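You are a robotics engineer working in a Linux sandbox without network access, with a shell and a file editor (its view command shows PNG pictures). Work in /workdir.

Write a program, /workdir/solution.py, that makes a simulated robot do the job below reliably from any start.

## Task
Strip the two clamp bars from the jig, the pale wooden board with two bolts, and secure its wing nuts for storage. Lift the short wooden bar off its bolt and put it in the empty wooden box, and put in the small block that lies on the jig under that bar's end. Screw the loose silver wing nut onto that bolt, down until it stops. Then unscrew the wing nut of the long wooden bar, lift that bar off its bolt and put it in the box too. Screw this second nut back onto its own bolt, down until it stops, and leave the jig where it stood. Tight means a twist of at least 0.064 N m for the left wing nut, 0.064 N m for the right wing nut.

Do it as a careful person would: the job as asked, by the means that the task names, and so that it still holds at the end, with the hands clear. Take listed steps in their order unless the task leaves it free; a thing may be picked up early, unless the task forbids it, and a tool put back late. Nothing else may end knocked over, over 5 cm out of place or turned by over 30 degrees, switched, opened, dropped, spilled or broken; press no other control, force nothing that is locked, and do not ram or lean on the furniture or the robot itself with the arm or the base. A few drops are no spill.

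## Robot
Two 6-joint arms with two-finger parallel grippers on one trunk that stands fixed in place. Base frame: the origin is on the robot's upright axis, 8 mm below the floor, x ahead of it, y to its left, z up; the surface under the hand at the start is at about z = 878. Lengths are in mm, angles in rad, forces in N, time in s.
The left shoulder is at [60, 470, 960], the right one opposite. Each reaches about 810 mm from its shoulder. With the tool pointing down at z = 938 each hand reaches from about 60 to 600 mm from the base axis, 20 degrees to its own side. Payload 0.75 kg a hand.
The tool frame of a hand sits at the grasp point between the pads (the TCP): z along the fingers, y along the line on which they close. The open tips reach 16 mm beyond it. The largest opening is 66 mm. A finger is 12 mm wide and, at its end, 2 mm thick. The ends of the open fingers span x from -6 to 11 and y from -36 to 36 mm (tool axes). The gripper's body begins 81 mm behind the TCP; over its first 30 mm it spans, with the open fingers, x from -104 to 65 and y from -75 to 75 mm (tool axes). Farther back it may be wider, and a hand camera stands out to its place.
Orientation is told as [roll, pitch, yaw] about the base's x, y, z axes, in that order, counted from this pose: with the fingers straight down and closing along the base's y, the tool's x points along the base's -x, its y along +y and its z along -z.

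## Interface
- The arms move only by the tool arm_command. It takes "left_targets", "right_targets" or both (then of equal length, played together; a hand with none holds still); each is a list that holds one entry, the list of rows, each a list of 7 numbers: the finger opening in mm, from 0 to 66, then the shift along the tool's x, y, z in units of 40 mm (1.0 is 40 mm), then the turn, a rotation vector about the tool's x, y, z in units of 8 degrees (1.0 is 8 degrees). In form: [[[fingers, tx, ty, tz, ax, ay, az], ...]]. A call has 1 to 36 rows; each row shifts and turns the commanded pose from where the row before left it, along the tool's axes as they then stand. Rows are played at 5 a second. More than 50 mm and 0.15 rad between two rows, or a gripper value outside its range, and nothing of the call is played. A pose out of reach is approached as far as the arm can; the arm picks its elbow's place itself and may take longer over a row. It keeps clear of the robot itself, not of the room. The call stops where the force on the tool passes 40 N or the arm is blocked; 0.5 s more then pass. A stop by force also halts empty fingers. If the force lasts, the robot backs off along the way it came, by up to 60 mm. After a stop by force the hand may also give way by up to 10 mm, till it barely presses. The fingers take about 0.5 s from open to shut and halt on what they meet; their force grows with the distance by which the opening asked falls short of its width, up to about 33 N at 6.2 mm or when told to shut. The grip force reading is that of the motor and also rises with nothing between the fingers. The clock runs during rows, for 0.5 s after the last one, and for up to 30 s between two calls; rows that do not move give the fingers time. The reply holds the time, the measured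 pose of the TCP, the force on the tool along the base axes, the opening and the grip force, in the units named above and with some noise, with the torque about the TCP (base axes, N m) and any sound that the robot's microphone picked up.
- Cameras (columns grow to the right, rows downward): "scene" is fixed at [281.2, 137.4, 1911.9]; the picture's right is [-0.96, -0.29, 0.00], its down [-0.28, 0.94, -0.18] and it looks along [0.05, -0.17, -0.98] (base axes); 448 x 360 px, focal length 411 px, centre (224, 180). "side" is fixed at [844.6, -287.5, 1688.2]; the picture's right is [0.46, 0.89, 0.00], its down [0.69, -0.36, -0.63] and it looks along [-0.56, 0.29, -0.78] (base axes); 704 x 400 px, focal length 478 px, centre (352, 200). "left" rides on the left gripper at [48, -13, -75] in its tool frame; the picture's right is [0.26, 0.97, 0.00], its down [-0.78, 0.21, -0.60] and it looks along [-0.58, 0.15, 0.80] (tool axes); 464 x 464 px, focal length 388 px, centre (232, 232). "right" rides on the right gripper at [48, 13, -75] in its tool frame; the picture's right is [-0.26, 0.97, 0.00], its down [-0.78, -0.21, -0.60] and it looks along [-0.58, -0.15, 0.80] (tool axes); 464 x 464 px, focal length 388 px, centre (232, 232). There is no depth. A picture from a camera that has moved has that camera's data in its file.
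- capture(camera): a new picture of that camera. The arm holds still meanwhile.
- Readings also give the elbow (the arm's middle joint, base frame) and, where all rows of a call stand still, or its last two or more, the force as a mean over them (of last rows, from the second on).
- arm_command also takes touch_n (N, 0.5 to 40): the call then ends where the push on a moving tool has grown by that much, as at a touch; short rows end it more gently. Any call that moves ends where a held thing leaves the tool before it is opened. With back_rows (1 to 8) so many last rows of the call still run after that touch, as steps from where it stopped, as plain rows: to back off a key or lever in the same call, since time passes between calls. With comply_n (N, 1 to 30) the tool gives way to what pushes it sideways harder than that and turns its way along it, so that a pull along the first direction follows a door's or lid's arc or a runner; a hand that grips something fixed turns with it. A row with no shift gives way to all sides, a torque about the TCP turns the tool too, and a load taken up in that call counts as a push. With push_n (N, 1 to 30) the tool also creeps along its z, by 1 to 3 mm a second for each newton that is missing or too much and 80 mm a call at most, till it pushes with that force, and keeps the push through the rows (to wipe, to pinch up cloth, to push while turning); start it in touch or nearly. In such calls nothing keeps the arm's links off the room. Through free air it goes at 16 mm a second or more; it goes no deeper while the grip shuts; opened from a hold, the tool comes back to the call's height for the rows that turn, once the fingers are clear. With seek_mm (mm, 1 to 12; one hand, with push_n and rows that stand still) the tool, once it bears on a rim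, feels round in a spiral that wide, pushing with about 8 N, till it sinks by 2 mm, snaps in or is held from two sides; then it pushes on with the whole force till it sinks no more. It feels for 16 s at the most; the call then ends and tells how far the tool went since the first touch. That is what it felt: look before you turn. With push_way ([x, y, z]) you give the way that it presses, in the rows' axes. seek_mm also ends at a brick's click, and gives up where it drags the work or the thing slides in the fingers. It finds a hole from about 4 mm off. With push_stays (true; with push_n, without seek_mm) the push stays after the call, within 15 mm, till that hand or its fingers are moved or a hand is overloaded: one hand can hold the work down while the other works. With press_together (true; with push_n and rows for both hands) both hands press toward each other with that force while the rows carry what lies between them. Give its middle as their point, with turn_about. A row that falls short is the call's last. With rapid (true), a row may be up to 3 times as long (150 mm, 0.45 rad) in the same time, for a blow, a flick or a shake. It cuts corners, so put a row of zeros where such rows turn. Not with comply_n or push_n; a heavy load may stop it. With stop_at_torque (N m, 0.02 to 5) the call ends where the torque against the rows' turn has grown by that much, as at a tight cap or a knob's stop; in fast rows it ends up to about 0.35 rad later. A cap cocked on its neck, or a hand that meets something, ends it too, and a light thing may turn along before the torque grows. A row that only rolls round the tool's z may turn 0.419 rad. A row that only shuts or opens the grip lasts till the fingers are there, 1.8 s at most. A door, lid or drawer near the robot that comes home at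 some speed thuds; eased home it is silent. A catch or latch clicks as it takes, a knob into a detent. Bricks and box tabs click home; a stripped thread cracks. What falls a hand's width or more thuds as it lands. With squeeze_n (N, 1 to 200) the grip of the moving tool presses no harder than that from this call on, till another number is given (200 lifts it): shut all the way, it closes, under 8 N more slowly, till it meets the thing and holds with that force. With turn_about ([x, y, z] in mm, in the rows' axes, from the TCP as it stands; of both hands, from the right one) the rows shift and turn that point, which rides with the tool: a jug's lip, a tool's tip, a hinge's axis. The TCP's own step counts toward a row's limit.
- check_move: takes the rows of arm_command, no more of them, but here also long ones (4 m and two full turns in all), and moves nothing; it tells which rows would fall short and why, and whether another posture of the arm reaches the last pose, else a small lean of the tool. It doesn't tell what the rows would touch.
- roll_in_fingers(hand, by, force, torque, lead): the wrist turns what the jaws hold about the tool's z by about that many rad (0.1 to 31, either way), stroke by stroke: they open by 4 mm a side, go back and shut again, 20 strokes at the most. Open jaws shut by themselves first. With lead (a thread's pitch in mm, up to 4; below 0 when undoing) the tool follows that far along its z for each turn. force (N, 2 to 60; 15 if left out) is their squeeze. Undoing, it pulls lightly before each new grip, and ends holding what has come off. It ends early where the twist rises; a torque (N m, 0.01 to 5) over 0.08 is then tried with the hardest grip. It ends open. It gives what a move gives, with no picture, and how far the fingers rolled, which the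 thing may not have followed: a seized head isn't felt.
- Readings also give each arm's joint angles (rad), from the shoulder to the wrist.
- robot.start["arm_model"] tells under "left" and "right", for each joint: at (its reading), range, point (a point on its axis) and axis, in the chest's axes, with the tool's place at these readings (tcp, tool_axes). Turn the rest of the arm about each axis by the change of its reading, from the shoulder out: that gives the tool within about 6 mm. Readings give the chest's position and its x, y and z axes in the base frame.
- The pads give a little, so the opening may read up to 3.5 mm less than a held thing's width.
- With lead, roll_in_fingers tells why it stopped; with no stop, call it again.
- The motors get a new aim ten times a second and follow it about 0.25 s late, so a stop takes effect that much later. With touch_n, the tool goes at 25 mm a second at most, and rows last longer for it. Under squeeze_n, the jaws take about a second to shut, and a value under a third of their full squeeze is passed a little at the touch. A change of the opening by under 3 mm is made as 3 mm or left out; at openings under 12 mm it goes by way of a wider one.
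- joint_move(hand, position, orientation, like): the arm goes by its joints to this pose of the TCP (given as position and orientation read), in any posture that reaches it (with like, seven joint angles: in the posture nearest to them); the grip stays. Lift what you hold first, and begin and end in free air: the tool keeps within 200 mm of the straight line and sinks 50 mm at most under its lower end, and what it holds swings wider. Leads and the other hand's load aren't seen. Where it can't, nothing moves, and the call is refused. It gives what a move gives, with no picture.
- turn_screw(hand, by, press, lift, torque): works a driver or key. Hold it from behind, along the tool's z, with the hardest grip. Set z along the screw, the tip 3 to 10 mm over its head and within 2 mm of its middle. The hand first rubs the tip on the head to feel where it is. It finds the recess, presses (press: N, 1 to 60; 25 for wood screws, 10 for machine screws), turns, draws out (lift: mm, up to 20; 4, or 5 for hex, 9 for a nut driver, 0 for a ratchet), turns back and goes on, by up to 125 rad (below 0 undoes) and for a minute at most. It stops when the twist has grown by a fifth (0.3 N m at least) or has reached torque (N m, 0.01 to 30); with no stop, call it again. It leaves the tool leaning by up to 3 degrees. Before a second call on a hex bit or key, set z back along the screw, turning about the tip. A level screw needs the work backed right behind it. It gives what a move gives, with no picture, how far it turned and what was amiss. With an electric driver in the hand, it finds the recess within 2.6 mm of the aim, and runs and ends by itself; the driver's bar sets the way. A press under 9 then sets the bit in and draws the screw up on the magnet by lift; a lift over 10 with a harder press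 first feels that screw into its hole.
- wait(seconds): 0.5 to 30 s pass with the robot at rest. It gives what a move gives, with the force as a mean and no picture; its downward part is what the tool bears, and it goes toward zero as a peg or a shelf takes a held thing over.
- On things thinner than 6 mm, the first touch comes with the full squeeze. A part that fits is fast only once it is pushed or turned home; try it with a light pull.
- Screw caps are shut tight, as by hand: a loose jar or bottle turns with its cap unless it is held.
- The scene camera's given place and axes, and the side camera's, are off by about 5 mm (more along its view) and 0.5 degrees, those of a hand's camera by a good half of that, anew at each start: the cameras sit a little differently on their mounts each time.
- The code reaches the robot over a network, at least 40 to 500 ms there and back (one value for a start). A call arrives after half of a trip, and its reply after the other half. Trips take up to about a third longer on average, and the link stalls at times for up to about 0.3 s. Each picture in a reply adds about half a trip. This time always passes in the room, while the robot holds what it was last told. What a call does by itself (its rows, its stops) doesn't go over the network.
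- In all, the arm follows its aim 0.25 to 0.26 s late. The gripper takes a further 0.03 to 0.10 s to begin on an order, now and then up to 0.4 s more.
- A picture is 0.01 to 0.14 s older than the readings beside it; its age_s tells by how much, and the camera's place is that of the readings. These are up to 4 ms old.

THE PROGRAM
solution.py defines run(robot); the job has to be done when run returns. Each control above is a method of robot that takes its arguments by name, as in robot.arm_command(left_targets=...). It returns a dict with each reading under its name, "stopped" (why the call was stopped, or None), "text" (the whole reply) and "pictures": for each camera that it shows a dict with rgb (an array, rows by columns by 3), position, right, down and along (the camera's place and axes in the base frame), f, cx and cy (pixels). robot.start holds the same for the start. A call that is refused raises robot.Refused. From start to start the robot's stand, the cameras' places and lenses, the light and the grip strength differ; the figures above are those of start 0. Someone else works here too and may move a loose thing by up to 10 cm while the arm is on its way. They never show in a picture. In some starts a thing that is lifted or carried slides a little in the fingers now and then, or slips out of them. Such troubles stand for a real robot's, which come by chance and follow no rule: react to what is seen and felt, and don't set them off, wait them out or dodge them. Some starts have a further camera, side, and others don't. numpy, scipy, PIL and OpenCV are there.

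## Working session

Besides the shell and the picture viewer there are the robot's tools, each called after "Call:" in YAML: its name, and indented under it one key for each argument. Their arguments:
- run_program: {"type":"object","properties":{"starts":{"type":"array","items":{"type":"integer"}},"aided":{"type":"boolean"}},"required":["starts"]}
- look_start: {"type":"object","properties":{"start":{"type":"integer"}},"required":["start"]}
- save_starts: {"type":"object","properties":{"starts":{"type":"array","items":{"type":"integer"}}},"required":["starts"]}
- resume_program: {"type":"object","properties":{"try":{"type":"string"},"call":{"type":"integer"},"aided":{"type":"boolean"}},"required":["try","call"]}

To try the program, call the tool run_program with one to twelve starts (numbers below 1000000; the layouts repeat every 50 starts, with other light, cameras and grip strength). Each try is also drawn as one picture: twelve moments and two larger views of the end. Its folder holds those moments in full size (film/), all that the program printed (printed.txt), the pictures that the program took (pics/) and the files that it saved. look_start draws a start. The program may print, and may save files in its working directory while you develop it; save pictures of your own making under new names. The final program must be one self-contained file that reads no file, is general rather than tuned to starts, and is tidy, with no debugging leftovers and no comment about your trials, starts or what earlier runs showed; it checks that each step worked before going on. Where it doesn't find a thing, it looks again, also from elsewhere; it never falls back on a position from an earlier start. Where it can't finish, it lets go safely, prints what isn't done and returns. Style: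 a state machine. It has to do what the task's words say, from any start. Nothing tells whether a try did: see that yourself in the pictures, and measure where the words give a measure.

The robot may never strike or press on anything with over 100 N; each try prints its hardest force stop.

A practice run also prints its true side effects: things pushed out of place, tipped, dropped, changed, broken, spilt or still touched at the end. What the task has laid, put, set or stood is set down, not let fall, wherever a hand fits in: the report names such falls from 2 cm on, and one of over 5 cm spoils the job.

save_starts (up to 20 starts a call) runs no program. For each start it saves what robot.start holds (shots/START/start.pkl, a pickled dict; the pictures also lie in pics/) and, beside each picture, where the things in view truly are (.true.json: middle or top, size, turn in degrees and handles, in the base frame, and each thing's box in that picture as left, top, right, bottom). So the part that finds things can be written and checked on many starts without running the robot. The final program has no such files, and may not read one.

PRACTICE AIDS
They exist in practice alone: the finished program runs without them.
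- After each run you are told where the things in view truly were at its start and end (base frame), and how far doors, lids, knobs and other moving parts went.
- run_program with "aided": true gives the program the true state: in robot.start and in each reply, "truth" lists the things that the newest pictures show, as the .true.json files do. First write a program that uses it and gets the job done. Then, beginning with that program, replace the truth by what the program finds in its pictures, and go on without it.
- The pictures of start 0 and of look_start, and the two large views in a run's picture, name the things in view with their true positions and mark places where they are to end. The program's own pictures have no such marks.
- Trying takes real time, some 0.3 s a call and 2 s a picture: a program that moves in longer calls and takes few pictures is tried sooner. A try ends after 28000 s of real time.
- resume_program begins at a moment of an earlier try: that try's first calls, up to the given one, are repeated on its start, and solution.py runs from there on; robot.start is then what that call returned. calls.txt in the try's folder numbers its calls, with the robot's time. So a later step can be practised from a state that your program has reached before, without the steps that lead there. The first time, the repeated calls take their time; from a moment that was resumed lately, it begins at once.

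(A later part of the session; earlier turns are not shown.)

```bash
cd /workdir && cat src/g_nuts.py src/h_job.py
```

```text
# ---------------------------------------------------------------- turning the nuts

LEAD = PITCH / (2 * np.pi)  # mm for each rad
SPIN = 2.75                 # how far the tool is turned each way at the most
WOUND = ROLL_LIMIT - np.pi / 2      # the spin near which a stroke begins
CLEAR_OF_WINGS = 50.0       # the opening for turning back
HOLDS_TIPS = 22.0           # the least opening with both wing tips between the fingers
DEEP, SHALLOW = 15.0, 24.0  # how far beyond the TCP a nut's underside should lie; deeper in, the fingers are hollow
PRESS, HARD_PRESS = 4.0, 7.0    # how far the aim is put below a gripped nut, to keep the jig from turning
TIGHT, TWIST_NOISE = 0.064, 0.07    # N m


def bolt_stretch(arm, jig, side):
    """How far an arm must stretch to turn a nut at the top of a bolt."""
    return arm.stretch(arm.upright(apply(jig, BOLTS[side] + UP * (THREAD_TOP + 20)), axis=jig[:3, 2]))


def work_place(bench, arms, side):
    """The arm that works a bolt, and where the jig must stand for it: at home, unless that is out of reach."""
    plans = [(np.hypot(x, y) + 15 * bool(x or y) + 4 * max(bolt_stretch(arm, jig, side) - EASY_REACH - 3, 0), arm, jig)
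             for x in np.arange(0, -50, -7.0) for y in np.arange(-20, 91, 10.0) for arm in arms
             for jig in [pose(bench.table[:3, :2] @ (x, y)) @ bench.home]]
    return min(plans, key=lambda plan: plan[0] + bolt_stretch(plan[1], plan[2], side) / 100)[1:]


class Turner:
    """Works one nut along one bolt, holding it by the tips of its wings."""

    def __init__(self, porter, side):
        self.porter, self.bench, self.side = porter, porter.bench, side
        self.nut = self.bench.nuts[side]
        self.arm, self.jig_place = work_place(self.bench, porter.arms, side)
        self.sink = 1.5         # how far below its aim the hand tends to come to rest
        self.climb = 0.0        # how far the nut has gone up the thread, by the count of its turns

    @property
    def height(self):
        return self.bench.height(self.nut)

    def station(self, height, spin, offset=np.zeros(3)):
        """The tool's pose along the bolt, with the point at this offset from the TCP at a height on its axis."""
        seat = self.bench.bolt(self.side, height)
        tool = self.arm.upright(seat[:3, 3], spin, seat[:3, 2]) @ pose(-offset)
        return self.arm.leaned(tool, apply(tool, UP * 12), FULL_REACH)

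    def picture(self):
        """A picture from the working hand, with the helping one masked."""
        helper, hand = self.porter.helper, np.vstack([hand_points(0), hand_points(0) - UP * 60])
        return self.arm.look().without([apply(helper.tool, hand)] if helper else [])

    def look(self, doubt=1.0):
        for _ in range(2):
            if self.bench.see_nut_on_bolt(self.picture(), self.nut, doubt, bool(self.porter.helper)):
                return
            doubt = max(doubt, 3.0)
        raise Missing(self.nut, f"the {self.nut.name} is not where it should be on its bolt")

    def see_bolt(self):
        self.porter.check_load()
        picture = self.picture()
        if not self.bench.see_jig(picture, self.side, 9.0, steady=True):
            raise Setback(f"the {self.side} bolt is not where it should be")
        return picture

    def approach(self):
        """Brings the open fingers down round the bolt, to just above the nut."""
        self.porter.use(self.arm)
        self.porter.travel(self.station(BOLT_HEIGHT + 35, 0.0))
        self.arm.grip(CLEAR_OF_WINGS)
        self.porter.brace(self.side)
        self.porter.go(self.station(self.height + 42, 0.0), pace=15.0)
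        self.look(2.0)

    @property
    def base(self):
        """Where the nut's underside lies in the tool's frame."""
        return apply(inverse(self.arm.tool), self.nut.pose[:3, 3])

    def centre(self, depth, least=DEEP, most=SHALLOW):
        """Brings the tool's axis onto the nut's, and the nut to a depth in the hand unless it is within limits."""
        arm, base = self.arm, self.base
        slant = np.linalg.norm((arm.tool - self.station(self.height + base[2], arm.spin))[:3, 2])
        if not least < base[2] < most or np.hypot(*base[:2]) > 6 or slant > 0.03:
            above = self.station(self.height + depth + self.sink + 9, arm.spin)
            arm.move(above, CLEAR_OF_WINGS, pace=15.0)
            arm.settle(above, 2.5, 5.0, 2)
            arm.lower(self.station(self.height + depth + self.sink, arm.spin))
            self.sink = np.clip(self.sink + (depth - self.base[2]) / 2, -2.0, 8.0)
        elif np.hypot(*apply(inverse(arm.tool), self.nut.middle)[:2]) > 2.0:
            arm.trim(self.nut.middle, base[2] - 8)

    def grasp(self, way):
        """Turns the open fingers back to the wings' tips, and shuts them. Tells whether they hold the tips."""
        arm = self.arm
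        tips = arm.spin + heading(inverse(arm.tool) @ self.nut.pose) + np.pi / 2
        angle = wrap(tips + way * WOUND, np.pi) - way * WOUND - arm.spin
        if abs(angle) > 0.08:
            arm.send(arm.roll_rows(angle, CLEAR_OF_WINGS))
        if not DEEP - 2.5 < self.base[2] < SHALLOW + 1 or np.hypot(*self.base[:2]) > 5:
            return False
        arm.grip(0)
        if arm.opening < HOLDS_TIPS:
            arm.grip(CLEAR_OF_WINGS)
            return False
        return True

    def let_go(self, way, start, press):
        """Opens after a turn that began at this spin, and winds back for the next."""
        arm, angle = self.arm, self.arm.spin - start
        self.climb -= angle * LEAD
        self.nut.pose = self.nut.pose @ flat_pose(0, 0, -angle * LEAD, -angle)
        arm.send([arm.dip_row(0 if arm.reply["stopped"] else -press, CLEAR_OF_WINGS)]
                 + (arm.roll_rows(-way * np.pi, CLEAR_OF_WINGS) if way * arm.spin > np.pi - ROLL_LIMIT else []))

    def stroke(self, way, press=PRESS, rate=0.41, most=np.pi):
        """Turns the nut by up to half a turn: down for way 1, up for way -1. Tells whether that went smoothly."""
        arm = self.arm
        if not self.grasp(way):
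            return False
        start = arm.spin
        angle = way * min(most, np.pi if way * start < SPIN - np.pi else np.pi / 2 - way * start)
        stopped = (arm.send([arm.dip_row(press, 0)])
                   or arm.send(arm.roll_rows(angle, 0, angle * LEAD, rate)))
        smooth = not stopped and arm.opening > HOLDS_TIPS
        self.let_go(way, start, press)
        return smooth

    def run_to(self, goal, way):
        """Spins the nut along the free part of the thread, until it has passed a height.

        Its height is told by the count of its turns, and by what all pictures say of where it began.
        """
        origins = [self.height - self.climb]
        while way * (np.median(origins) + self.climb - goal) > 0:
            self.centre(20 - way)
            if self.stroke(way) and way * (np.median(origins) + self.climb - goal) > 0:
                self.stroke(way)
            self.look()
            origins.append(self.height - self.climb)
            if abs(wrap(heading(self.bench.jig) - heading(self.jig_place))) > 0.35:
                raise Setback("the jig has turned with the nut")
            if way * (np.median(origins[-3:]) - np.median(origins)) > 3 or len(origins) > 60:
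                raise Setback(f"the {self.nut.name} does not follow the thread")

    def feel(self, opening):
        """Turns the hand a short step clockwise, and tells the twist against it."""
        self.arm.send(self.arm.roll_rows(0.25, opening))
        return -self.arm.twist

    def tighten(self):
        """Turns the nut on in short steps, until the twist that it takes shows that it is tight."""
        arm, twists, tight = self.arm, [], False
        idle = np.mean([self.feel(CLEAR_OF_WINGS) for _ in range(10)])
        for _ in range(12):
            self.centre(19, DEEP, 22)
            if self.grasp(1):
                start = arm.spin
                arm.send([arm.dip_row(PRESS, 0)])
                while not tight and arm.opening > HOLDS_TIPS and arm.spin < min(start + 2.9, SPIN - 0.2):
                    twists.append(self.feel(0) - idle)
                    tight = any(np.mean(twists[-count:]) > TIGHT + TWIST_NOISE / np.sqrt(count)
                                for count in range(5, len(twists) + 1))
                arm.grip(CLEAR_OF_WINGS)
                self.let_go(1, start, PRESS)
            self.look()
            if tight:
                return
        raise Setback(f"the {self.nut.name} does not come to a stop")

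    def loosen(self):
        """Breaks the nut free, slowly and while pressing the jig down."""
        for _ in range(2):
            self.centre(19, DEEP, 22)
            self.stroke(-1, HARD_PRESS, 0.1, 0.7)
            self.look()

    def tug(self, target):
        """Moves the gripped nut a little, and takes a picture."""
        arm = self.arm
        for _ in range(2):
            if np.linalg.norm((arm.tool - target)[:3, 3]) > 5:
                arm.move(arm.leaned(target, reach=FULL_REACH), pace=5.0)
        self.nut.pose = arm.tool @ self.nut.held
        return self.picture()

    def leaves_bolt(self):
        """Lifts the gripped nut and moves it aside. Tells whether the bolt is seen to stay behind."""
        arm, bench = self.arm, self.bench
        picture = self.tug(arm.tool)
        if not bench.see_jig(picture, self.side, 9.0, steady=bool(self.porter.helper)):
            bench.see_jig(picture, self.side, 36.0, steady=True)
        top = bench.bolt(self.side, BOLT_HEIGHT)
        picture = self.tug(pose(top[:3, 2] * 17) @ arm.tool)
        jig, lifted = bench.fit_jig(picture, self.side, raised(top, 4)), arm.tool
        rise = max((jig.pose - top)[2, 3], 0) if jig.support > 0.45 else 0.0
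        if rise > 5 or self.height - rise < THREAD_TOP + 6:
            return False
        top = fit_shank(picture, top, 3.0, 0.01, bench.screens()).pose
        picture = self.tug(lifted @ pose((-9, -12 * arm.mirror, -2)))
        stayed = fit_shank(picture, top, 1.0, 0.005, bench.screens()).merit
        followed = fit_shank(picture, self.nut.pose, 1.0, 0.1, bench.screens()).merit
        if stayed > max(followed + 0.06, 0.2):
            return True
        arm.move(lifted, pace=5.0)
        return False

    def comes_off(self):
        """Tries the gripped nut with a light pull. Keeps it in the hand if it is free, and else lets go of it."""
        arm, nut, down = self.arm, self.nut, self.arm.tool
        if self.leaves_bolt():
            self.porter.load, nut.bolt = nut, None
            self.porter.check_load()
            return True
        arm.lower(down, 2.0)
        nut.pose, nut.bolt = self.bench.bolt(self.side, THREAD_TOP - 1), self.side
        self.porter.load = nut.held = None
        arm.send([[CLEAR_OF_WINGS] + [0] * 6] + arm.roll_rows(-np.sign(arm.spin) * np.pi, CLEAR_OF_WINGS))
        return False

    def take_off(self):
        """Turns the nut out of the last of the thread, and lifts it away."""
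        arm, nut = self.arm, self.nut
        for _ in range(8):
            self.centre(20, 17, 23)
            if self.grasp(-1):
                nut.held = inverse(arm.tool) @ nut.pose
                arm.send(arm.roll_rows(-SPIN - arm.spin, 0))
                if self.comes_off():
                    return
            self.look()
        raise Setback(f"the {nut.name} does not come off")

    def line_up(self):
        """Brings the held nut onto the bolt's axis, just above its top."""
        arm, nut = self.arm, self.nut
        above = self.station(THREAD_TOP + 15, -SPIN, nut.held[:3, 3])
        arm.move(above, pace=10.0)
        arm.settle(above, 2.0, 4.0, 3)
        for _ in range(2):
            seen = self.bench.see_held(self.see_bolt(), nut, arm.tool)
            if not seen or np.hypot(*nut.held[:2, 2]) > 0.1 or (abs(nut.held[:2, 3]) > (3, 1)).any():
                raise Setback(f"the {nut.name} sits askew in the hand")
            arm.lower(self.station(THREAD_TOP + 6, -SPIN, nut.held[:3, 3]), 0.5)

    def put_on(self):
        """Fetches the loose nut, sets it on the bolt and starts it on the thread."""
        arm, nut, porter = self.arm, self.nut, self.porter
        porter.take(nut, lambda hand, grip: 0.0 if hand is arm and grip.lean == 0 else NEVER)
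        porter.travel(self.station(THREAD_TOP + 20, -SPIN, nut.held[:3, 3]))
        porter.brace(self.side)
        for _ in range(3):
            self.line_up()
            arm.lower(self.station(THREAD_TOP - 1, -SPIN, nut.held[:3, 3]), 5.0)
            if arm.opening < HOLDS_TIPS:
                raise Setback(f"the {nut.name} has twisted in the hand")
            arm.send([arm.dip_row(2, 0)] + arm.roll_rows(SPIN - arm.spin, 0, 1.2, 0.3))
            if not self.comes_off():
                return self.look()
        raise Setback(f"the {nut.name} does not take the thread")

# ---------------------------------------------------------------- the job

TABLE_HEIGHT = 872.0        # roughly; the pictures tell it better
TRIES = 10


class State(Enum):
    SURVEY = "find the jig, the bars and the box"
    STOW_SHORT_BAR = "put the short bar in the box"
    STOW_BLOCK = "put the block in the box"
    SCREW_RIGHT_NUT = "screw the loose nut down"
    FREE_LEFT_NUT = "unscrew the long bar's nut"
    STOW_LONG_BAR = "put the long bar in the box"
    SCREW_LEFT_NUT = "screw the second nut back down"
    RESTORE_JIG = "leave the jig where it stood"
    DONE = "done"

    @property
    def following(self):
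        return list(State)[list(State).index(self) + 1]


class Job:
    """The state machine. A state's action returns once its step is seen to have worked, or raises a Setback."""

    def __init__(self, robot):
        self.robot = robot
        self.bench = bench = Bench()
        self.porter = Porter(robot, bench)
        self.cameras = cycle(name for name in ("scene", "side", "left") if name in robot.start["pictures"])
        self.actions = {
            State.SURVEY: self.survey,
            State.STOW_SHORT_BAR: lambda: self.stow(bench.short_bar),
            State.STOW_BLOCK: lambda: self.stow(bench.block),
            State.SCREW_RIGHT_NUT: lambda: self.screw_down("right"),
            State.FREE_LEFT_NUT: lambda: self.unscrew("left"),
            State.STOW_LONG_BAR: lambda: self.stow(bench.long_bar),
            State.SCREW_LEFT_NUT: lambda: self.screw_down("left"),
            State.RESTORE_JIG: self.restore_jig,
        }

    def run(self):
        state, setbacks = State.SURVEY, Counter()
        while state is not State.DONE and setbacks[state] < TRIES:
            if self.attempt(self.actions[state], state.value):
                state = state.following
            else:
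                setbacks[state] += 1
        while not self.attempt(lambda: self.porter.use(None), "clear the hands") and self.porter.load:
            self.porter.let_down()
        while state is not State.DONE:
            print("not done:", state.value)
            state = state.following

    def attempt(self, action, purpose):
        """Sets down whatever a hand still holds, and then acts. Tells whether that worked."""
        try:
            if self.porter.load:
                self.porter.set_aside()
            action()
        except (Setback, self.robot.Refused, np.linalg.LinAlgError) as trouble:
            print(f"setback while trying to {purpose}: {trouble}")
            if isinstance(trouble, Missing):
                trouble.thing.missing = True
            return False
        return True

    def survey(self):
        bench, porter = self.bench, self.porter
        for arm in porter.arms:
            arm.move(arm.parked)
        picture = porter.overview(next(self.cameras))
        jig = bench.find_board(picture, TABLE_HEIGHT)
        if jig is None:
            raise Setback("the jig is not to be seen")
        bench.table = flat_pose(*jig[:2, 3], jig[2, 3] - BOARD_ON_TABLE[2, 3], heading(jig))
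        bench.home = bench.jig = jig = bench.on_table(jig)
        boxes = bench.find_box(picture)
        for arm in porter.arms[::-1]:
            porter.use(arm)
            arm.forget_errors()
            for point, distance, slant in ((0, 0, 0), 420, 0.0), ((-10, -80, 0), 270, 0.3):
                picture = porter.view(apply(jig, point), distance, heading(jig) - arm.mirror * slant)
                if not (arm.calibrate_mount(picture) and arm.calibrate_joints(picture, JIG_SHAPE, jig)):
                    raise Setback(f"the {arm.side} hand does not see the jig")
            if arm.side == "right" and not any(self.see_box(box) for box in boxes):
                raise Setback("the box is not to be seen")
        if not all(bench.see_on_bolt(picture, bar) for bar in (bench.long_bar, bench.short_bar)):
            raise Setback("the bars are not to be seen on their bolts")
        bench.box_from_above = bench.box
        for fit in bench.box_near(porter.overview(), bench.box, 20)[:1]:
            bench.box_from_above = fit.pose
        ends = apply(bench.short_bar.pose, [(-30, 0, 0), (30, 0, 0)])
        bench.block.pose = bench.resting(bench.block, ends[[np.argmax(ends[:, 2] - bench.ground(ends))]], 0.0)[0]
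        bench.nuts["left"].bolt, bench.nuts["left"].pose = "left", bench.bolt("left", THREAD_END)
        bench.block.missing = bench.nuts["right"].missing = True

    def see_box(self, guess):
        picture = self.porter.view_box(guess)
        return self.bench.see_box(picture, guess, 25) or self.bench.see_box(picture, guess, 110)

    def check_jig(self, side):
        bench, porter = self.bench, self.porter
        point = bench.bolt(side)[:3, 3]
        porter.use(porter.nearest_arm(point))
        for distance, reach in (270, 24), (400, 60), (430, 111):
            if bench.see_jig(porter.view(point, distance, heading(bench.jig) - porter.arm.mirror * 0.3), side, reach):
                return
        porter.use(None)
        jig = bench.find_board(porter.overview(), bench.table[2, 3])
        if jig is not None:
            bench.place_jig(bench.on_table(jig))
        raise Setback("the jig is not where it was")

    def locate(self, thing):
        """Looks for a thing that is missing, first on its bolt if it may be there."""
        bench, porter = self.bench, self.porter
        if thing.missing and thing.home_bolt and (thing.is_nut or thing.bolt or thing.pose is None):
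            point = bench.bolt(thing.home_bolt, THREAD_END)[:3, 3]
            picture = porter.view(point, NEAR_VIEW + thing.size[0] / 2)
            thing.missing = not (bench.see_jig(picture, thing.home_bolt, 9.0) and bench.see_on_bolt(picture, thing))
        if thing.missing:
            thing.bolt = None
            porter.find(thing, bench.bolt("right")[:3, 3] if thing.pose is None else thing.middle)
            thing.missing = False

    def bring_jig(self, goal, side, shift, angle):
        """Sees to it that a bolt stands where it does with the jig at a pose, and that the jig is turned so."""
        bench = self.bench
        for attempt in range(7):
            self.check_jig(side)
            miss = step_between(bench.bolt(side), goal @ pose(BOLTS[side]))
            leeway = 1.0 if attempt < 4 else 2.0
            if abs(miss[5]) > angle * leeway and abs(miss[5]) * 150 > np.hypot(*miss[:2]):
                self.porter.swing_jig(np.clip(miss[5], -0.25, 0.25))
            elif np.hypot(*miss[:2]) > shift * leeway:
                self.porter.drag_jig(side, miss[:3])
            else:
                return
        raise Setback("the jig does not stay where it is slid")

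    def set_up(self, side):
        """Has the jig stand where a hand can work this bolt."""
        self.bench.box_moved(self.porter.overview())
        turner = Turner(self.porter, side)
        far = bolt_stretch(turner.arm, self.bench.jig, side) > EASY_REACH + 10
        self.bring_jig(turner.jig_place, side, 6.0 if far else 20.0, 0.25)
        return turner

    def stow(self, thing):
        self.set_up(thing.home_bolt or "right")
        self.locate(thing)
        if not self.bench.in_box(thing):
            self.porter.stow(thing)

    def screw_down(self, side):
        turner, nut = self.set_up(side), self.bench.nuts[side]
        self.locate(nut)
        if nut.face:
            self.porter.stand_up(nut)
        if nut.bolt:
            turner.approach()
        else:
            turner.put_on()
        turner.run_to(THREAD_END + 2, 1)
        turner.tighten()

    def unscrew(self, side):
        turner, nut = self.set_up(side), self.bench.nuts[side]
        self.locate(nut)
        if nut.bolt:
            turner.approach()
            turner.loosen()
            turner.run_to(THREAD_TOP - 1, -1)
            turner.take_off()
            self.porter.set_aside()

    def restore_jig(self):
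        self.bring_jig(self.bench.home, "left", 7.0, 0.05)


def run(robot):
    Job(robot).run()
```

```bash
cd /workdir && cat src/c_see.py; cat dev/dbg.py | head -120
```

```text
# ---------------------------------------------------------------- pictures

class Picture:
    """One picture, the camera's pose in the base frame, and the edges that it shows."""

    BINS = 16

    def __init__(self, shot):
        self.rgb = shot["rgb"].astype(np.float32)
        self.focus = shot["f"]
        self.centre = np.array([shot["cx"], shot["cy"]]) - 0.5
        self.size = np.array(self.rgb.shape[1::-1])
        axes = np.array([shot["right"], shot["down"], shot["along"]]).T
        self.camera = pose(shot["position"], Rotation.from_matrix(axes).as_matrix())
        self.covered = np.zeros(self.rgb.shape[:2], np.uint8)
        self.smooth = cv2.GaussianBlur(self.rgb, (0, 0), 0.8)
        self.grey = self.smooth.mean(2)
        self.level = cv2.GaussianBlur(self.grey, (0, 0), 2.5) + 20
        self.maps = {}

    def project(self, points):
        local = apply(inverse(self.camera), points)
        return local[..., :2] / np.maximum(local[..., 2:], 1.0) * self.focus + self.centre

    def cover(self, corners):
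        """Marks the part of the picture that a convex body hides."""
        hull = cv2.convexHull(self.project(corners).clip(-4000, 4000).astype(np.int32))
        cv2.fillConvexPoly(self.covered, hull, 1)
        self.maps = {}

    def without(self, bodies):
        """A copy in which these convex bodies are masked too."""
        picture = copy.copy(self)
        picture.covered, picture.maps = self.covered.copy(), {}
        for corners in bodies:
            ahead = corners[apply(inverse(self.camera), corners)[:, 2] > 10]
            if len(ahead) > 2:
                picture.cover(ahead)
        return picture

    def shows(self, pixels, bare=True):
        inside = ((pixels >= 3) & (pixels <= self.size - 4)).all(-1)
        if not bare:
            return inside
        cells = np.clip(pixels + 0.5, 0, self.size - 1).astype(int)
        return inside & (self.covered[cells[..., 1], cells[..., 0]] == 0)

    def edge_maps(self, contrast, spread):
        """How much like an edge each pixel is, from 0 to 255, for each direction, signed and then unsigned."""
        if (contrast, 0) not in self.maps:
            dx, dy = (cv2.Scharr(self.grey, cv2.CV_32F, *d) / 32 / self.level for d in ((1, 0), (0, 1)))
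            power = dx ** 2 + dy ** 2 + 1e-12
            strength = power / (power + contrast ** 2) * (self.covered == 0)
            signed = []
            for angle in np.arange(self.BINS) * 2 * np.pi / self.BINS:
                match = np.maximum(-(dx * np.cos(angle) + dy * np.sin(angle)), 0) ** 2 / power
                signed.append(cv2.GaussianBlur(np.rint(255 * strength * match ** 4).astype(np.uint8), (0, 0), 0.7))
            half = self.BINS // 2
            self.maps[contrast, 0] = np.array(signed + [cv2.add(signed[k], signed[k + half]) for k in range(half)])
        if (contrast, spread) not in self.maps:
            disc = cv2.getStructuringElement(cv2.MORPH_ELLIPSE, (2 * spread + 1,) * 2)
            self.maps[contrast, spread] = np.array([cv2.GaussianBlur(cv2.dilate(layer, disc), (0, 0), spread / 2)
                                                    for layer in self.maps[contrast, 0]])
        return self.maps[contrast, spread]

    def trace(self, outline, poses):
        """Where the outline falls in the picture, and the outward normals there."""
        pixels = self.project(apply(poses, outline.points))
        along = unit(self.project(apply(poses, outline.points + 0.1 * outline.tangents)) - pixels)
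        return pixels, np.stack([-along[..., 1], along[..., 0]], -1)

    def score(self, outline, poses, contrast, spread):
        """How well the outline lies on edges of the picture, for each of the poses."""
        maps = self.edge_maps(contrast, spread)
        pixels, normals = self.trace(outline, poses)
        bins = np.rint(np.arctan2(normals[..., 1], normals[..., 0]) * self.BINS / (2 * np.pi)).astype(int)
        half = self.BINS // 2
        bins = np.where(outline.brightness == 0, self.BINS + bins % half,
                        (bins + half * (outline.brightness < 0)) % self.BINS)
        cells = np.clip(pixels + 0.5, 0, self.size - 1).astype(int)
        values = np.where(self.shows(pixels), maps[bins, cells[..., 1], cells[..., 0]] / 255 - 0.12, 0)
        return values @ outline.weights / max(outline.weights.sum(), 1.0)

    def nearest_edges(self, pixels, normals, brightness, reach):
        """How far along each normal an edge lies, and its contrast."""
        steps = np.arange(-reach - 1, reach + 1.01, 0.5)
        along = np.stack([-normals[:, 1], normals[:, 0]], 1)
        grid = (pixels[:, None, None] + normals[:, None, None] * steps[None, :, None, None]
                + along[:, None, None] * np.array([-1.0, 0.0, 1.0])[None, None, :, None])
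        profile = map_coordinates(self.grey, [grid[..., 1], grid[..., 0]], order=1, mode="nearest").mean(2)
        slope = profile[:, :-2] - profile[:, 2:]
        slope = np.where(brightness[:, None] == 0, abs(slope), slope * brightness[:, None])
        before, middle, after = slope[:, :-2], slope[:, 1:-1], slope[:, 2:]
        peaks = np.where((middle >= before) & (middle > after), middle, 0).clip(0)
        best = (np.sqrt(peaks) * np.exp(-0.5 * (steps[2:-2] / reach) ** 2 * 2)).argmax(1)
        row = np.arange(len(best)), best
        bend = np.minimum(before[row] - 2 * middle[row] + after[row], -1e-6)
        offsets = steps[2:-2][best] + np.clip((before[row] - after[row]) / (2 * bend), -1, 1) / 2
        level = map_coordinates(self.level, [pixels[:, 1], pixels[:, 0]], order=1, mode="nearest")
        return offsets, peaks[row] / level * self.shows(pixels)


class Fit:
    """Lays a shape on the edges of a picture, starting from a guess of its pose.

    doubt holds the ways in which the guess may be off, one step of usual size per column.
    others lists (pose, solids) of things that may stand in front.
    """

    def __init__(self, picture, solids, guess, doubt, contrast, others=(), spacing=4.0):
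        self.picture, self.solids, self.guess, self.doubt = picture, solids, guess, doubt
        self.contrast, self.others, self.spacing = contrast, others, spacing
        self.state = np.zeros(doubt.shape[1])
        self.pose = guess
        self.support = self.seen = self.merit = self.length = 0.0

    def poses(self, states):
        return nudged(self.guess, states @ self.doubt.T)

    def outline(self, spacing):
        eye = apply(inverse(self.pose), self.picture.camera[:3, 3])
        return Outline(self.solids, eye, spacing * np.linalg.norm(eye) / self.picture.focus,
                       [(inverse(place) @ self.pose, solids) for place, solids in self.others])

    def slopes(self, outline):
        pixels, normals = self.picture.trace(outline, self.pose)
        moved = self.picture.project(apply(self.poses(self.state + 1e-3 * np.eye(len(self.state))), outline.points))
        return pixels, normals, (((moved - pixels) * normals).sum(2) / 1e-3).T

    def search(self, spreads=(8, 5, 3, 2, 1), samples=1200):
        """Tries many poses, from coarse to fine, and keeps the best."""
        outline = self.outline(2 * self.spacing)
        if len(outline.points) < 6:
            return self
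        random = np.random.default_rng(0)
        pixels, _, slopes = self.slopes(outline)
        slopes = slopes[self.picture.shows(pixels)]
        size = len(self.state)
        states = random.normal(size=(2 * samples, size)) * 1.2
        for spread in spreads:
            merits = self.picture.score(outline, self.poses(states), self.contrast, spread)
            merits -= 0.004 * (states ** 2).sum(1)
            order = np.argsort(-merits)
            best = states[order[:samples // 30]]
            grip = slopes.T @ slopes / max(len(slopes), 1) / (0.6 * spread) ** 2 + 4 * np.eye(size)
            jitter = random.normal(size=(samples, size)) @ np.linalg.cholesky(np.linalg.inv(grip)).T
            states = np.vstack([best, best[random.integers(len(best), size=samples)] + jitter])
        self.state = best[0]
        self.pose = self.poses(self.state)
        return self

    def polish(self, reaches=(3, 2, 1.5), noise=1.0):
        """Brings the pose to a fraction of a pixel, and judges how well the picture bears it out."""
        for reach in reaches:
            outline = self.outline(self.spacing)
            if len(outline.points) < 6:
                return self
            pixels, normals, slopes = self.slopes(outline)
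            offsets, contrasts = self.picture.nearest_edges(pixels, normals, outline.brightness, reach)
            trust = outline.weights * contrasts ** 2 / (contrasts ** 2 + self.contrast ** 2)
            change = np.zeros(len(self.state))
            for _ in range(4):
                misses = offsets - slopes @ change
                weights = trust / (1 + (3 * misses / reach) ** 2) / noise ** 2
                stiffness = slopes.T @ (slopes * weights[:, None]) + np.eye(len(change))
                change = np.linalg.solve(stiffness, slopes.T @ (weights * offsets) - self.state)
            self.state = self.state + change
            self.pose = self.poses(self.state)
        shown = outline.weights * self.picture.shows(pixels)
        self.seen = shown.sum() / outline.weights.sum()
        self.support = (trust * (abs(misses) < 1.0)).sum() / max(shown.sum(), 1.0)
        self.merit = self.picture.score(outline, self.pose[None], self.contrast, 1)[0]
        self.spread = self.doubt @ np.linalg.inv(stiffness) @ self.doubt.T
        self.length = outline.weights.sum()
        return self


def doubt_about(guess, shifts, turns, frame=None):
    """Steps for a Fit: shifts along, and turns about, the axes of a frame (the guess's own if none)."""
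    frame = guess if frame is None else frame
    axes = frame[:3, :3]
    steps = np.zeros((6, 6))
    steps[:3, :3] = axes * shifts
    steps[3:, 3:] = axes * turns
    steps[:3, 3:] = np.cross(steps[3:, 3:].T, guess[:3, 3] - frame[:3, 3]).T
    return steps


def sweep(picture, solids, candidates, shifts, turns, contrast, spread, others=(), keep=5, spacing=4.0):
    """Fits a shape that may lie anywhere. candidates holds one stack of poses for each way it may be turned."""
    ranked = []
    for poses in candidates:
        poses = poses[picture.shows(picture.project(poses[:, :3, 3]), bare=False)]
        if len(poses):
            outline = Fit(picture, solids, poses[len(poses) // 2], np.eye(6), contrast, others).outline(2 * spacing)
            scores = np.concatenate([picture.score(outline, part, contrast, spread)
                                     for part in np.array_split(poses, len(poses) // 2000 + 1)])
            ranked += [(scores[k], poses[k]) for k in np.argsort(-scores)[:10 * keep]]
    fits = []
    for _, guess in sorted(ranked, key=lambda entry: -entry[0]):
        steps = [abs(step_between(fit.guess, guess)) for fit in fits]
        if all(step[:3].max() > 2.5 * max(shifts) or step[5] > 3 * turns[2] for step in steps):
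            fit = Fit(picture, solids, guess, doubt_about(guess, shifts, turns), contrast, others, spacing)
            fits.append(fit.search([s for s in (5, 3, 2, 1) if s <= spread], 400).polish())
            if len(fits) == keep:
                break
    return sorted(fits, key=lambda fit: -fit.merit)


def grid(frame, xs, ys, yaws, zs=(0.0,), base=np.eye(4)):
    """Candidates for a sweep, on a grid in a frame."""
    places = np.stack(np.meshgrid(xs, ys, zs), -1).reshape(-1, 3)
    stacks = []
    for yaw in yaws:
        poses = np.tile(flat_pose(0, 0, 0, yaw), (len(places), 1, 1))
        poses[:, :3, 3] = places
        stacks.append(frame @ poses @ base)
    return stacks

# ---- debug wrappers round the real job
TN={'short bar':'short hold-down bar','long bar':'long hold-down bar','block':'heel block','right wing nut':'right wing nut','left wing nut':'left wing nut'}
KIND={'short bar':'short','long bar':'long','block':'block'}
def hook(cls,name,after=None,before=None):
    f=getattr(cls,name)
    def g(*a,**k):
        if before: before(*a,**k)
        r=f(*a,**k)
        if after: after(r,*a,**k)
        return r
    setattr(cls,name,g)
T0=time.time()
def T(): return f'{SPY.n}/{SPY.t:.0f}'
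def jigT():
    Q=TRUTH['small parts jig']; y=np.radians(Q['yaw']+90); y=wrap(y,np.pi); R=turn(UP*y)@BOARD_ON_TABLE[:3,:3]; return pose(np.array(Q['centre'])-R@[0,0,18.],R)
def err(b,th):
    if not TRUTH or TN[th.name] not in TRUTH or th.pose is None: return ''
    t=TRUTH[TN[th.name]]; d=apply(WORLD[0],th.middle)-t['centre']; return f"e{d[0]:.0f},{d[1]:.0f},{d[2]:.0f} t{t['tilt']}"
WORLD=[np.eye(4)]
def kp(P,tag,b,*ths): return keep(P,tag,(b.jig,'jig'),*[(t.pose,KIND.get(t.name,'nut')+'1'*t.face) for t in ths])
def a_cal(r,arm,P,so,J):
    if TRUTH: WORLD[0]=jigT()@inverse(J)
    print('cal',keep(P,'cal',(J,'jig')),arm.side,r,fs(FITS[0]),np.degrees(arm.errors[:6]),arm.errors[6:])
hook(Arm,'calibrate_joints',a_cal)
for _n in('see_on_bolt','see_again','see_lying'):
    hook(Bench,_n,lambda r,b,P,th,*a,_n=_n,**k:print(' ',kp(P,_n,b,th),_n[4:],th.name,'' if r else 'NO',sw(),err(b,th)))
FITS=[None]
hook(Fit,'polish',lambda r,*a,**k:FITS.__setitem__(0,r))
hook(Bench,'see_held',lambda r,b,P,th,tool:print(' ',kp(P,'held',b,th),'held','' if r else 'NO',fs(FITS[0]),th.held[:3,3],f'{np.degrees(th.held[0,2]):.0f}',err(b,th)))
hook(Bench,'see_box',lambda r,b,P,g,reach,**k:print(' ',keep(P,'box',(b.box if r else g,'box')),'box','' if r else 'NO',sw(),apply(WORLD[0]@b.box,(0,0,30))-TRUTH['kit box']['centre'] if r and TRUTH else ''))
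def a_jig(r,b,P,side,reach=0.,through=None,**k):
    if through is None: print(' ',kp(P,'jig',b),'jig','' if r else 'NO',sw(),drift(b),jigd())
hook(Bench,'see_jig',a_jig)
def drift(b): d=step_between(b.home,b.jig); return f'({d[0]:.0f},{d[1]:.0f},{d[2]:.1f} y{np.degrees(d[5]):.0f})'
FB=[]
_fs=fit_shank
def fit_shank(P,top,sh,sl,o):
    r=_fs(P,top,sh,sl,o)
    if sl>2e-3: FB.append(f"[{keep(P,'shank',(r.pose,'shank'))} {r.merit:.2f}]")
    return r
hook(Bench,'fit_jig',lambda r,b,P,s,*a:FB.append(f"{keep(P,'stays',(r.pose@pose(-BOLTS[s]-UP*BOLT_HEIGHT),'jig'),(b.nuts[s].pose,'nut'))} m{r.merit:.3f} s{r.support:.2f} {(r.pose-b.bolt(s,BOLT_HEIGHT))[2,3]:.1f}"))
hook(Turner,'leaves_bolt',lambda r,t:print('  free',r,*FB,f'nut {t.height:.1f}',nutT(t.nut),jigd()),lambda t:FB.clear())
hook(Porter,'brace',lambda r,p,s:print(T(),'brace',p.helper and (p.helper.side,p.helper.force,apply(inverse(p.bench.jig)@p.helper.tool,(3,0,16))),jigd()))
def nutT(n):
    if not TRUTH: return ''
    N,Q=TRUTH[n.name],TRUTH['small parts jig']; return f"T{apply(inverse(jigT()),N['centre'])[2]-8:.0f} r{int(N['yaw']-Q['yaw'])%360} t{N['tilt']}"
NL=dict(k=0,ev='',all=False,h=0)
hook(Arm,'lower',before=lambda *a,**k:NL.update(ev=NL['ev']+'L')); hook(Arm,'trim',before=lambda *a,**k:NL.update(ev=NL['ev']+'t'))
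def a_nut(r,b,P,n,*x):
    NL['k']+=1; s=sw(); h=b.height(n); a=JOB.porter.arm
    if not r or NL['k']%16==0 or h>52.5 or h<28.3 or NL['all'] or abs(h-NL['h'])>2.5 or abs(heading(b.jig)-NL['y'])>.05:
        print(' ',kp(P,'nut',b,n),T(),'' if r else 'NO '+s,f"h{NL['h']:.1f}>{h:.1f}",nutT(n),apply(inverse(a.tool),n.pose[:3,3]),NL['ev'][-8:],jigd() or drift(b)); NL['ev']=''
hook(Bench,'see_nut_on_bolt',a_nut,lambda b,P,n,*x:NL.update(h=b.height(n),y=heading(b.jig)))
hook(Porter,'pick',lambda r,p,arm,g:print(T(),'picked',g.thing.name,arm.side[0],g.lean,'MAKESHIFT'*int(g.makeshift),arm.opening,g.thing.held[:3,3],jigd()))
def b_rel(p,play):
    th=p.load; t=TRUTH.get(TN[th.name],{}); NL['z']=t.get('centre',[0,0,0])[2]; NL['th']=th
def a_rel(r,p,play):
    th=NL['th']; t=TRUTH.get(TN[th.name],{}); print(T(),'released; fell',NL['z']-t.get('centre',[0,0,0])[2],f'believed {p.bench.headroom(apply(th.pose,th.underside)):.1f}',err(p.bench,th),jigd())
hook(Porter,'release',a_rel,b_rel)
for _n in('stow','screw_down','unscrew','restore_jig'):
    hook(Job,_n,before=lambda j,x=None,_n=_n:print('==',T(),f'real {time.time()-T0:.0f} cpu {time.process_time():.0f}',_n,getattr(x,'name',x)))
hook(Porter,'drag_jig',lambda r,p,s,d:print(T(),'dragged',p.arm.side[0],s[0],d[:2].round(),jigd()))
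hook(Porter,'swing_jig',lambda r,p,a:print(T(),'swung',f'{np.degrees(a):.0f}',jigd()))
hook(Porter,'stand_up',before=lambda p,n:print(T(),'stand up'))
def a_send(r,a,rows,**k):
    if 'trail' in NL: NL['trail'].append(f'{a.opening:.0f}:{jigd()[4:]}' if jigd()!=NL.get('jd') else '.'); NL['jd']=jigd()
hook(Arm,'send',a_send)
TRACE=[]
import sys
def a_trace(r,a,rows,**k):
    f=sys._getframe(2); st=[]
    while f: st.append(f.f_code.co_name); f=f.f_back
    b=JOB.bench; TRACE.append(dict(n=SPY.n,t=SPY.t,st=[x for x in st[::-1] if x not in('g','<lambda>')][-6:],side=a.side,rows=np.array(rows),q=a.joints,tool=a.tool,slack=a.slack.copy(),f=a.force,tw=a.twist,o=a.opening,jig=b.jig,things={t.name:t.pose for t in b.things},truth={k:TRUTH.get(k) for k in list(TN.values())+['small parts jig','kit box']},stretch=a.stretch(a.tool)))
hook(Arm,'send',a_trace)
_dump=dump
def dump(): _dump(); pickle.dump(TRACE,open('trace.pkl','wb'))
hook(Turner,'stroke',lambda r,t,*a:r or print('   rough stroke',T(),f'{t.height:.1f}'))
TW=[]
hook(Turner,'feel',lambda r,t,o:TW.append(f'{100*r:.0f}'))
hook(Turner,'tighten',lambda r,t:print('   TIGHT',T(),nutT(t.nut),f'h{t.height:.1f}',' '.join(TW[:10]),'|',len(TW)-10,' '.join(TW[-12:])),lambda t:TW.clear())
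def a_bm(r,b,P):
    s=sw(); e=apply(WORLD[0]@b.box,(0,0,30))-TRUTH['kit box']['centre'] if TRUTH else np.zeros(3)
    if r or np.linalg.norm(e)>16: print(' ',keep(P,'moved',(b.box_from_above,'box')),'BOX MOVED',r,s,e)
hook(Bench,'box_moved',a_bm,lambda *a:SW.clear())
def main(robot):
    global JOB
    JOB=Job(robot); JOB.run(); print('END',T(),jigd())
def b_rake(p,th): NL['c']=np.array(TRUTH[TN[th.name]]['centre']) if TRUTH else 0; NL['m']=th.middle
hook(Porter,'rake',lambda r,p,th:print(T(),'RAKED',th.name,p.arm.side,(th.middle-NL['m']).round(),np.array(TRUTH[TN[th.name]]['centre'])-NL['c'] if TRUTH else '',err(p.bench,th),jigd()),b_rake)
```

```bash
cd /workdir && cat dev/hj4.py; cat dev/n3.py; grep -n "JIG_FROM_BOLT" -B2 -A4 src/b_shape.py; cat dev/hx.py
```

```text
from hj import *
A=[]
for name,b,P,side,x in cases(sys.argv[1:]):
    T=x['truth']; tr=np.array(T[side+' wing nut']['centre'])-apply(jigT(T),BOLTS[side]+UP*BOLT_HEIGHT)
    if T[side+' wing nut']['tilt']>9 or '35:313' in name: continue
    top=b.on_table(b.jig)@pose(BOLTS[side]+UP*BOLT_HEIGHT); steps=np.arange(-9,9.1,3.); row=[]; txt=[]
    for w in (1,3):
        so=JIG_FROM_BOLT[side]+[BOLT_SHAPES[side].shifted(-BOLTS[side]-UP*BOLT_HEIGHT)]*(w-1)
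        Fs=sweep(P,so,grid(pose(top[:3,3]),steps,steps,np.arange(-.3,.31,.03),base=pose(rotation=top[:3,:3])),(1.5,1.5,.7),(.003,.003,.02),.05,3,b.screens(),keep=4)
        S=[fit_shank(P,F.pose,.6,1e-3,F.others) for F in Fs]; E=[np.hypot(*(b.nuts[side].middle-F.pose[:3,3]-tr)[:2]) for F in Fs]
        for k in (0,.05,.15): row.append(E[np.argmax([F.merit+k*s.merit for F,s in zip(Fs,S)])])
        bad=[F.merit for F,e in zip(Fs,E) if e>4]; good=[F.merit for F,e in zip(Fs,E) if e<=4]
        row.append(max(bad,default=0)/max(good,default=1e-3)); row.append(Fs[0].support)
        txt.append(' '.join(f'{F.merit:.3f}/{s.merit:.2f}/e{e:.0f}' for F,s,e in zip(Fs,S,E)))
    A.append(row)
    if max(row[:3]+row[5:8])>3 or max(row[3],row[8])>.9: print(name,' | '.join(txt))
A=np.array(A); np.set_printoptions(precision=2,suppress=True); print(len(A),A.mean(0),A.max(0),A.min(0)[[4,9]])
_main=main
def main(robot):
    global JOB
    L=layout()
    if L not in (3,11,46,16,27,31,1,4): return _main(robot)
    JOB=j=Job(robot); j.survey(); b,p=j.bench,j.porter; n=b.short_bar; rnd=np.random.default_rng(L+200)
    if L in (16,31,1,4,27): j.attempt(lambda:j.stow(b.short_bar),'x'); n=b.block
    if L in (1,4,27): j.attempt(lambda:j.stow(b.block),'x'); n=b.nuts['right']
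    def fix():
        j.set_up('right'); j.locate(n)
        if n.is_nut and n.face: p.stand_up(n)
        p.take(n,lambda a,g:0. if g.lean==0 or not n.is_nut else NEVER)
    for k in range(6):
        for a in range(6):
            if j.attempt(fix,'fix'): break
        else: break
        print('== GOT',T(),a)
        if k%2: at=b.jig@flat_pose(rnd.uniform(-45,0),rnd.uniform(-193,-180),22,rnd.uniform(-.1,.1))
        else: at=b.long_bar.pose@flat_pose(0,0,0,np.pi*(b.long_bar.pose[:3,1]@b.jig[:3,1]<0))@flat_pose(rnd.uniform(-50,-25)*(not n.is_bar),-14-n.size[1]/2-rnd.uniform(3,12),16,rnd.uniform(1,2)*n.is_nut)
        tools=np.array([at@flat_pose(0,0,0,y)@inverse(n.held) for y in (0,np.pi)]); tool=tools[np.argmin(abs(p.arm.roll_for(tools)))]
        try: p.travel(p.arm.leaned(tool))
        except Missing: n.missing=True; continue
        p.arm.move(p.arm.leaned(tool),pace=8.); p.arm.grip(p.arm.opening+6); n.pose=p.arm.tool@n.held; p.load=n.held=None; n.missing=True
        p.arm.move(p.arm.leaned(raised(p.arm.tool,40))); p.arm.look(); robot.capture(camera='scene'); t=TRUTH[TN[n.name]]; print('== DROP',apply(inverse(b.jig),n.middle).round(),apply(inverse(jigT()),t['centre']).round(),t['tilt'])
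    print('END',T())
116-SHANK = [Solid(lathed([(3.17, -40), (3.17, -0.9), (2.3, 0)]))]       # the upper part of a bolt, from its top
117-JIG_SHAPE = [BOARD, *BOLT_SHAPES.values()]
118:JIG_FROM_BOLT = {side: [part.shifted(-foot - UP * BOLT_HEIGHT) for part in JIG_SHAPE] for side, foot in BOLTS.items()}
119-
120-# The frames of the loose things lie in the middle of their undersides.
121-BOX_SIZE, BOX_WALL, BOX_FLOOR = np.array([140.0, 240.0, 60.0]), 7.0, 5.0
122-BOX_SHAPE = [Solid(cuboid(np.r_[side * (BOX_SIZE[:2] - BOX_WALL) / 2, BOX_SIZE[2] / 2],

# ---- dev helpers
import pickle, time, traceback, builtins
np.set_printoptions(suppress=True,linewidth=200,precision=1)
LOG=[]
TRUTH={}
_out=open('out.txt','w')
def print(*a): builtins.print(*a,file=_out,flush=True)
class Spy:
    def __init__(s,r): s.r=r; s.start=r.start; s.Refused=r.Refused; s.n=0; s.t=0; s.note(r.start); s.first=dict(TRUTH); globals()['SPY']=s
    def note(s,rep):
        s.t=rep.get('t',s.t)
        for t in rep.get('truth',[]):
            if 'centre' in t and (t['name']!='heel block' or 'heel block' not in TRUTH and t['size'][0]==36 or 'heel block' in TRUTH and np.linalg.norm(np.subtract(t['centre'],TRUTH['heel block']['centre']))<280): TRUTH[t['name']]=t
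    def __getattr__(s,k):
        def f(**kw):
            rep=getattr(s.r,k)(**kw); s.n+=1; s.note(rep)
            ex=[l for l in rep['text'].split('\n') if not l.startswith(('left_','right_','chest','t:','left joints','right joints','stops so far'))] if k!='capture' else []
            if ex and 'torque grew' not in ex[0]: print('  !',s.n,s.t,ex)
            return rep
        return f
def tr(*names): return ' | '.join(f"{n[:7]} {TRUTH[n]['centre']} y{TRUTH[n]['yaw']:.0f} t{TRUTH[n]['tilt']}" for n in names if n in TRUTH)
def jigd():
    if not TRUTH: return ''
    Q,Q0=TRUTH['small parts jig'],SPY.first['small parts jig']; d=np.subtract(Q['centre'],Q0['centre']); return f"jig {d[0]:.0f},{d[1]:.0f},{d[2]:.0f} y{Q['yaw']-Q0['yaw']:.0f} t{Q['tilt']}"
def keep(P,tag,*items):
    LOG.append(dict(tag=f'{tag} c{SPY.n}',png=cv2.imencode('.jpg',P.rgb.astype(np.uint8),[cv2.IMWRITE_JPEG_QUALITY,95])[1],f=P.focus,camera=P.camera,cov=cv2.imencode('.png',P.covered)[1],items=[i for i in items if i[0] is not None],truth=dict(TRUTH))); return len(LOG)-1
def dump(): pickle.dump(LOG,open('log.pkl','wb'))
def fs(F): return f'm{F.merit:.2f} s{F.support:.2f} v{F.seen:.2f}'
IDS={(427, 135): 0, (412, 243): 1, (431, 151): 2, (339, 175): 3, (402, 142): 4, (404, 145): 5, (402, 138): 6, (462, 198): 7, (423, 152): 8, (423, 157): 9, (445, 187): 10, (378, 121): 11, (390, 153): 12, (388, 162): 13, (458, 142): 14, (549, 72): 15, (408, 75): 16, (388, 231): 17, (383, 88): 18, (391, 120): 19, (511, 206): 20, (380, 175): 21, (394, 172): 22, (508, 95): 23, (426, 149): 24, (376, 122): 25, (413, 98): 26, (363, 135): 27, (428, 218): 28, (389, 149): 29, (388, 236): 30, (382, 197): 31, (393, 133): 32, (397, 159): 33, (384, 176): 34, (491, 80): 35, (441, 151): 36, (382, 126): 37, (399, 91): 38, (369, 126): 39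, (416, 184): 40, (387, 146): 41, (393, 211): 42, (385, 185): 43, (414, 138): 44, (395, 138): 45, (388, 232): 46, (379, 180): 47, (392, 112): 48, (407, 120): 49}
def layout(): 
    c=SPY.first['small parts jig']['centre']; return IDS[min(IDS,key=lambda k:abs(k[0]-c[0])+abs(k[1]-c[1]))]
SW=[]
_sweep=sweep
def sweep(*a,**k):
    r=_sweep(*a,**k); SW.append(fs(r[0]) if r else '-'); return r
def sw():
    r=' ; '.join(SW); SW.clear(); return r
def run(robot):
    try: main(Spy(robot))
    except Exception: print(traceback.format_exc()[-700:])
    dump()
```

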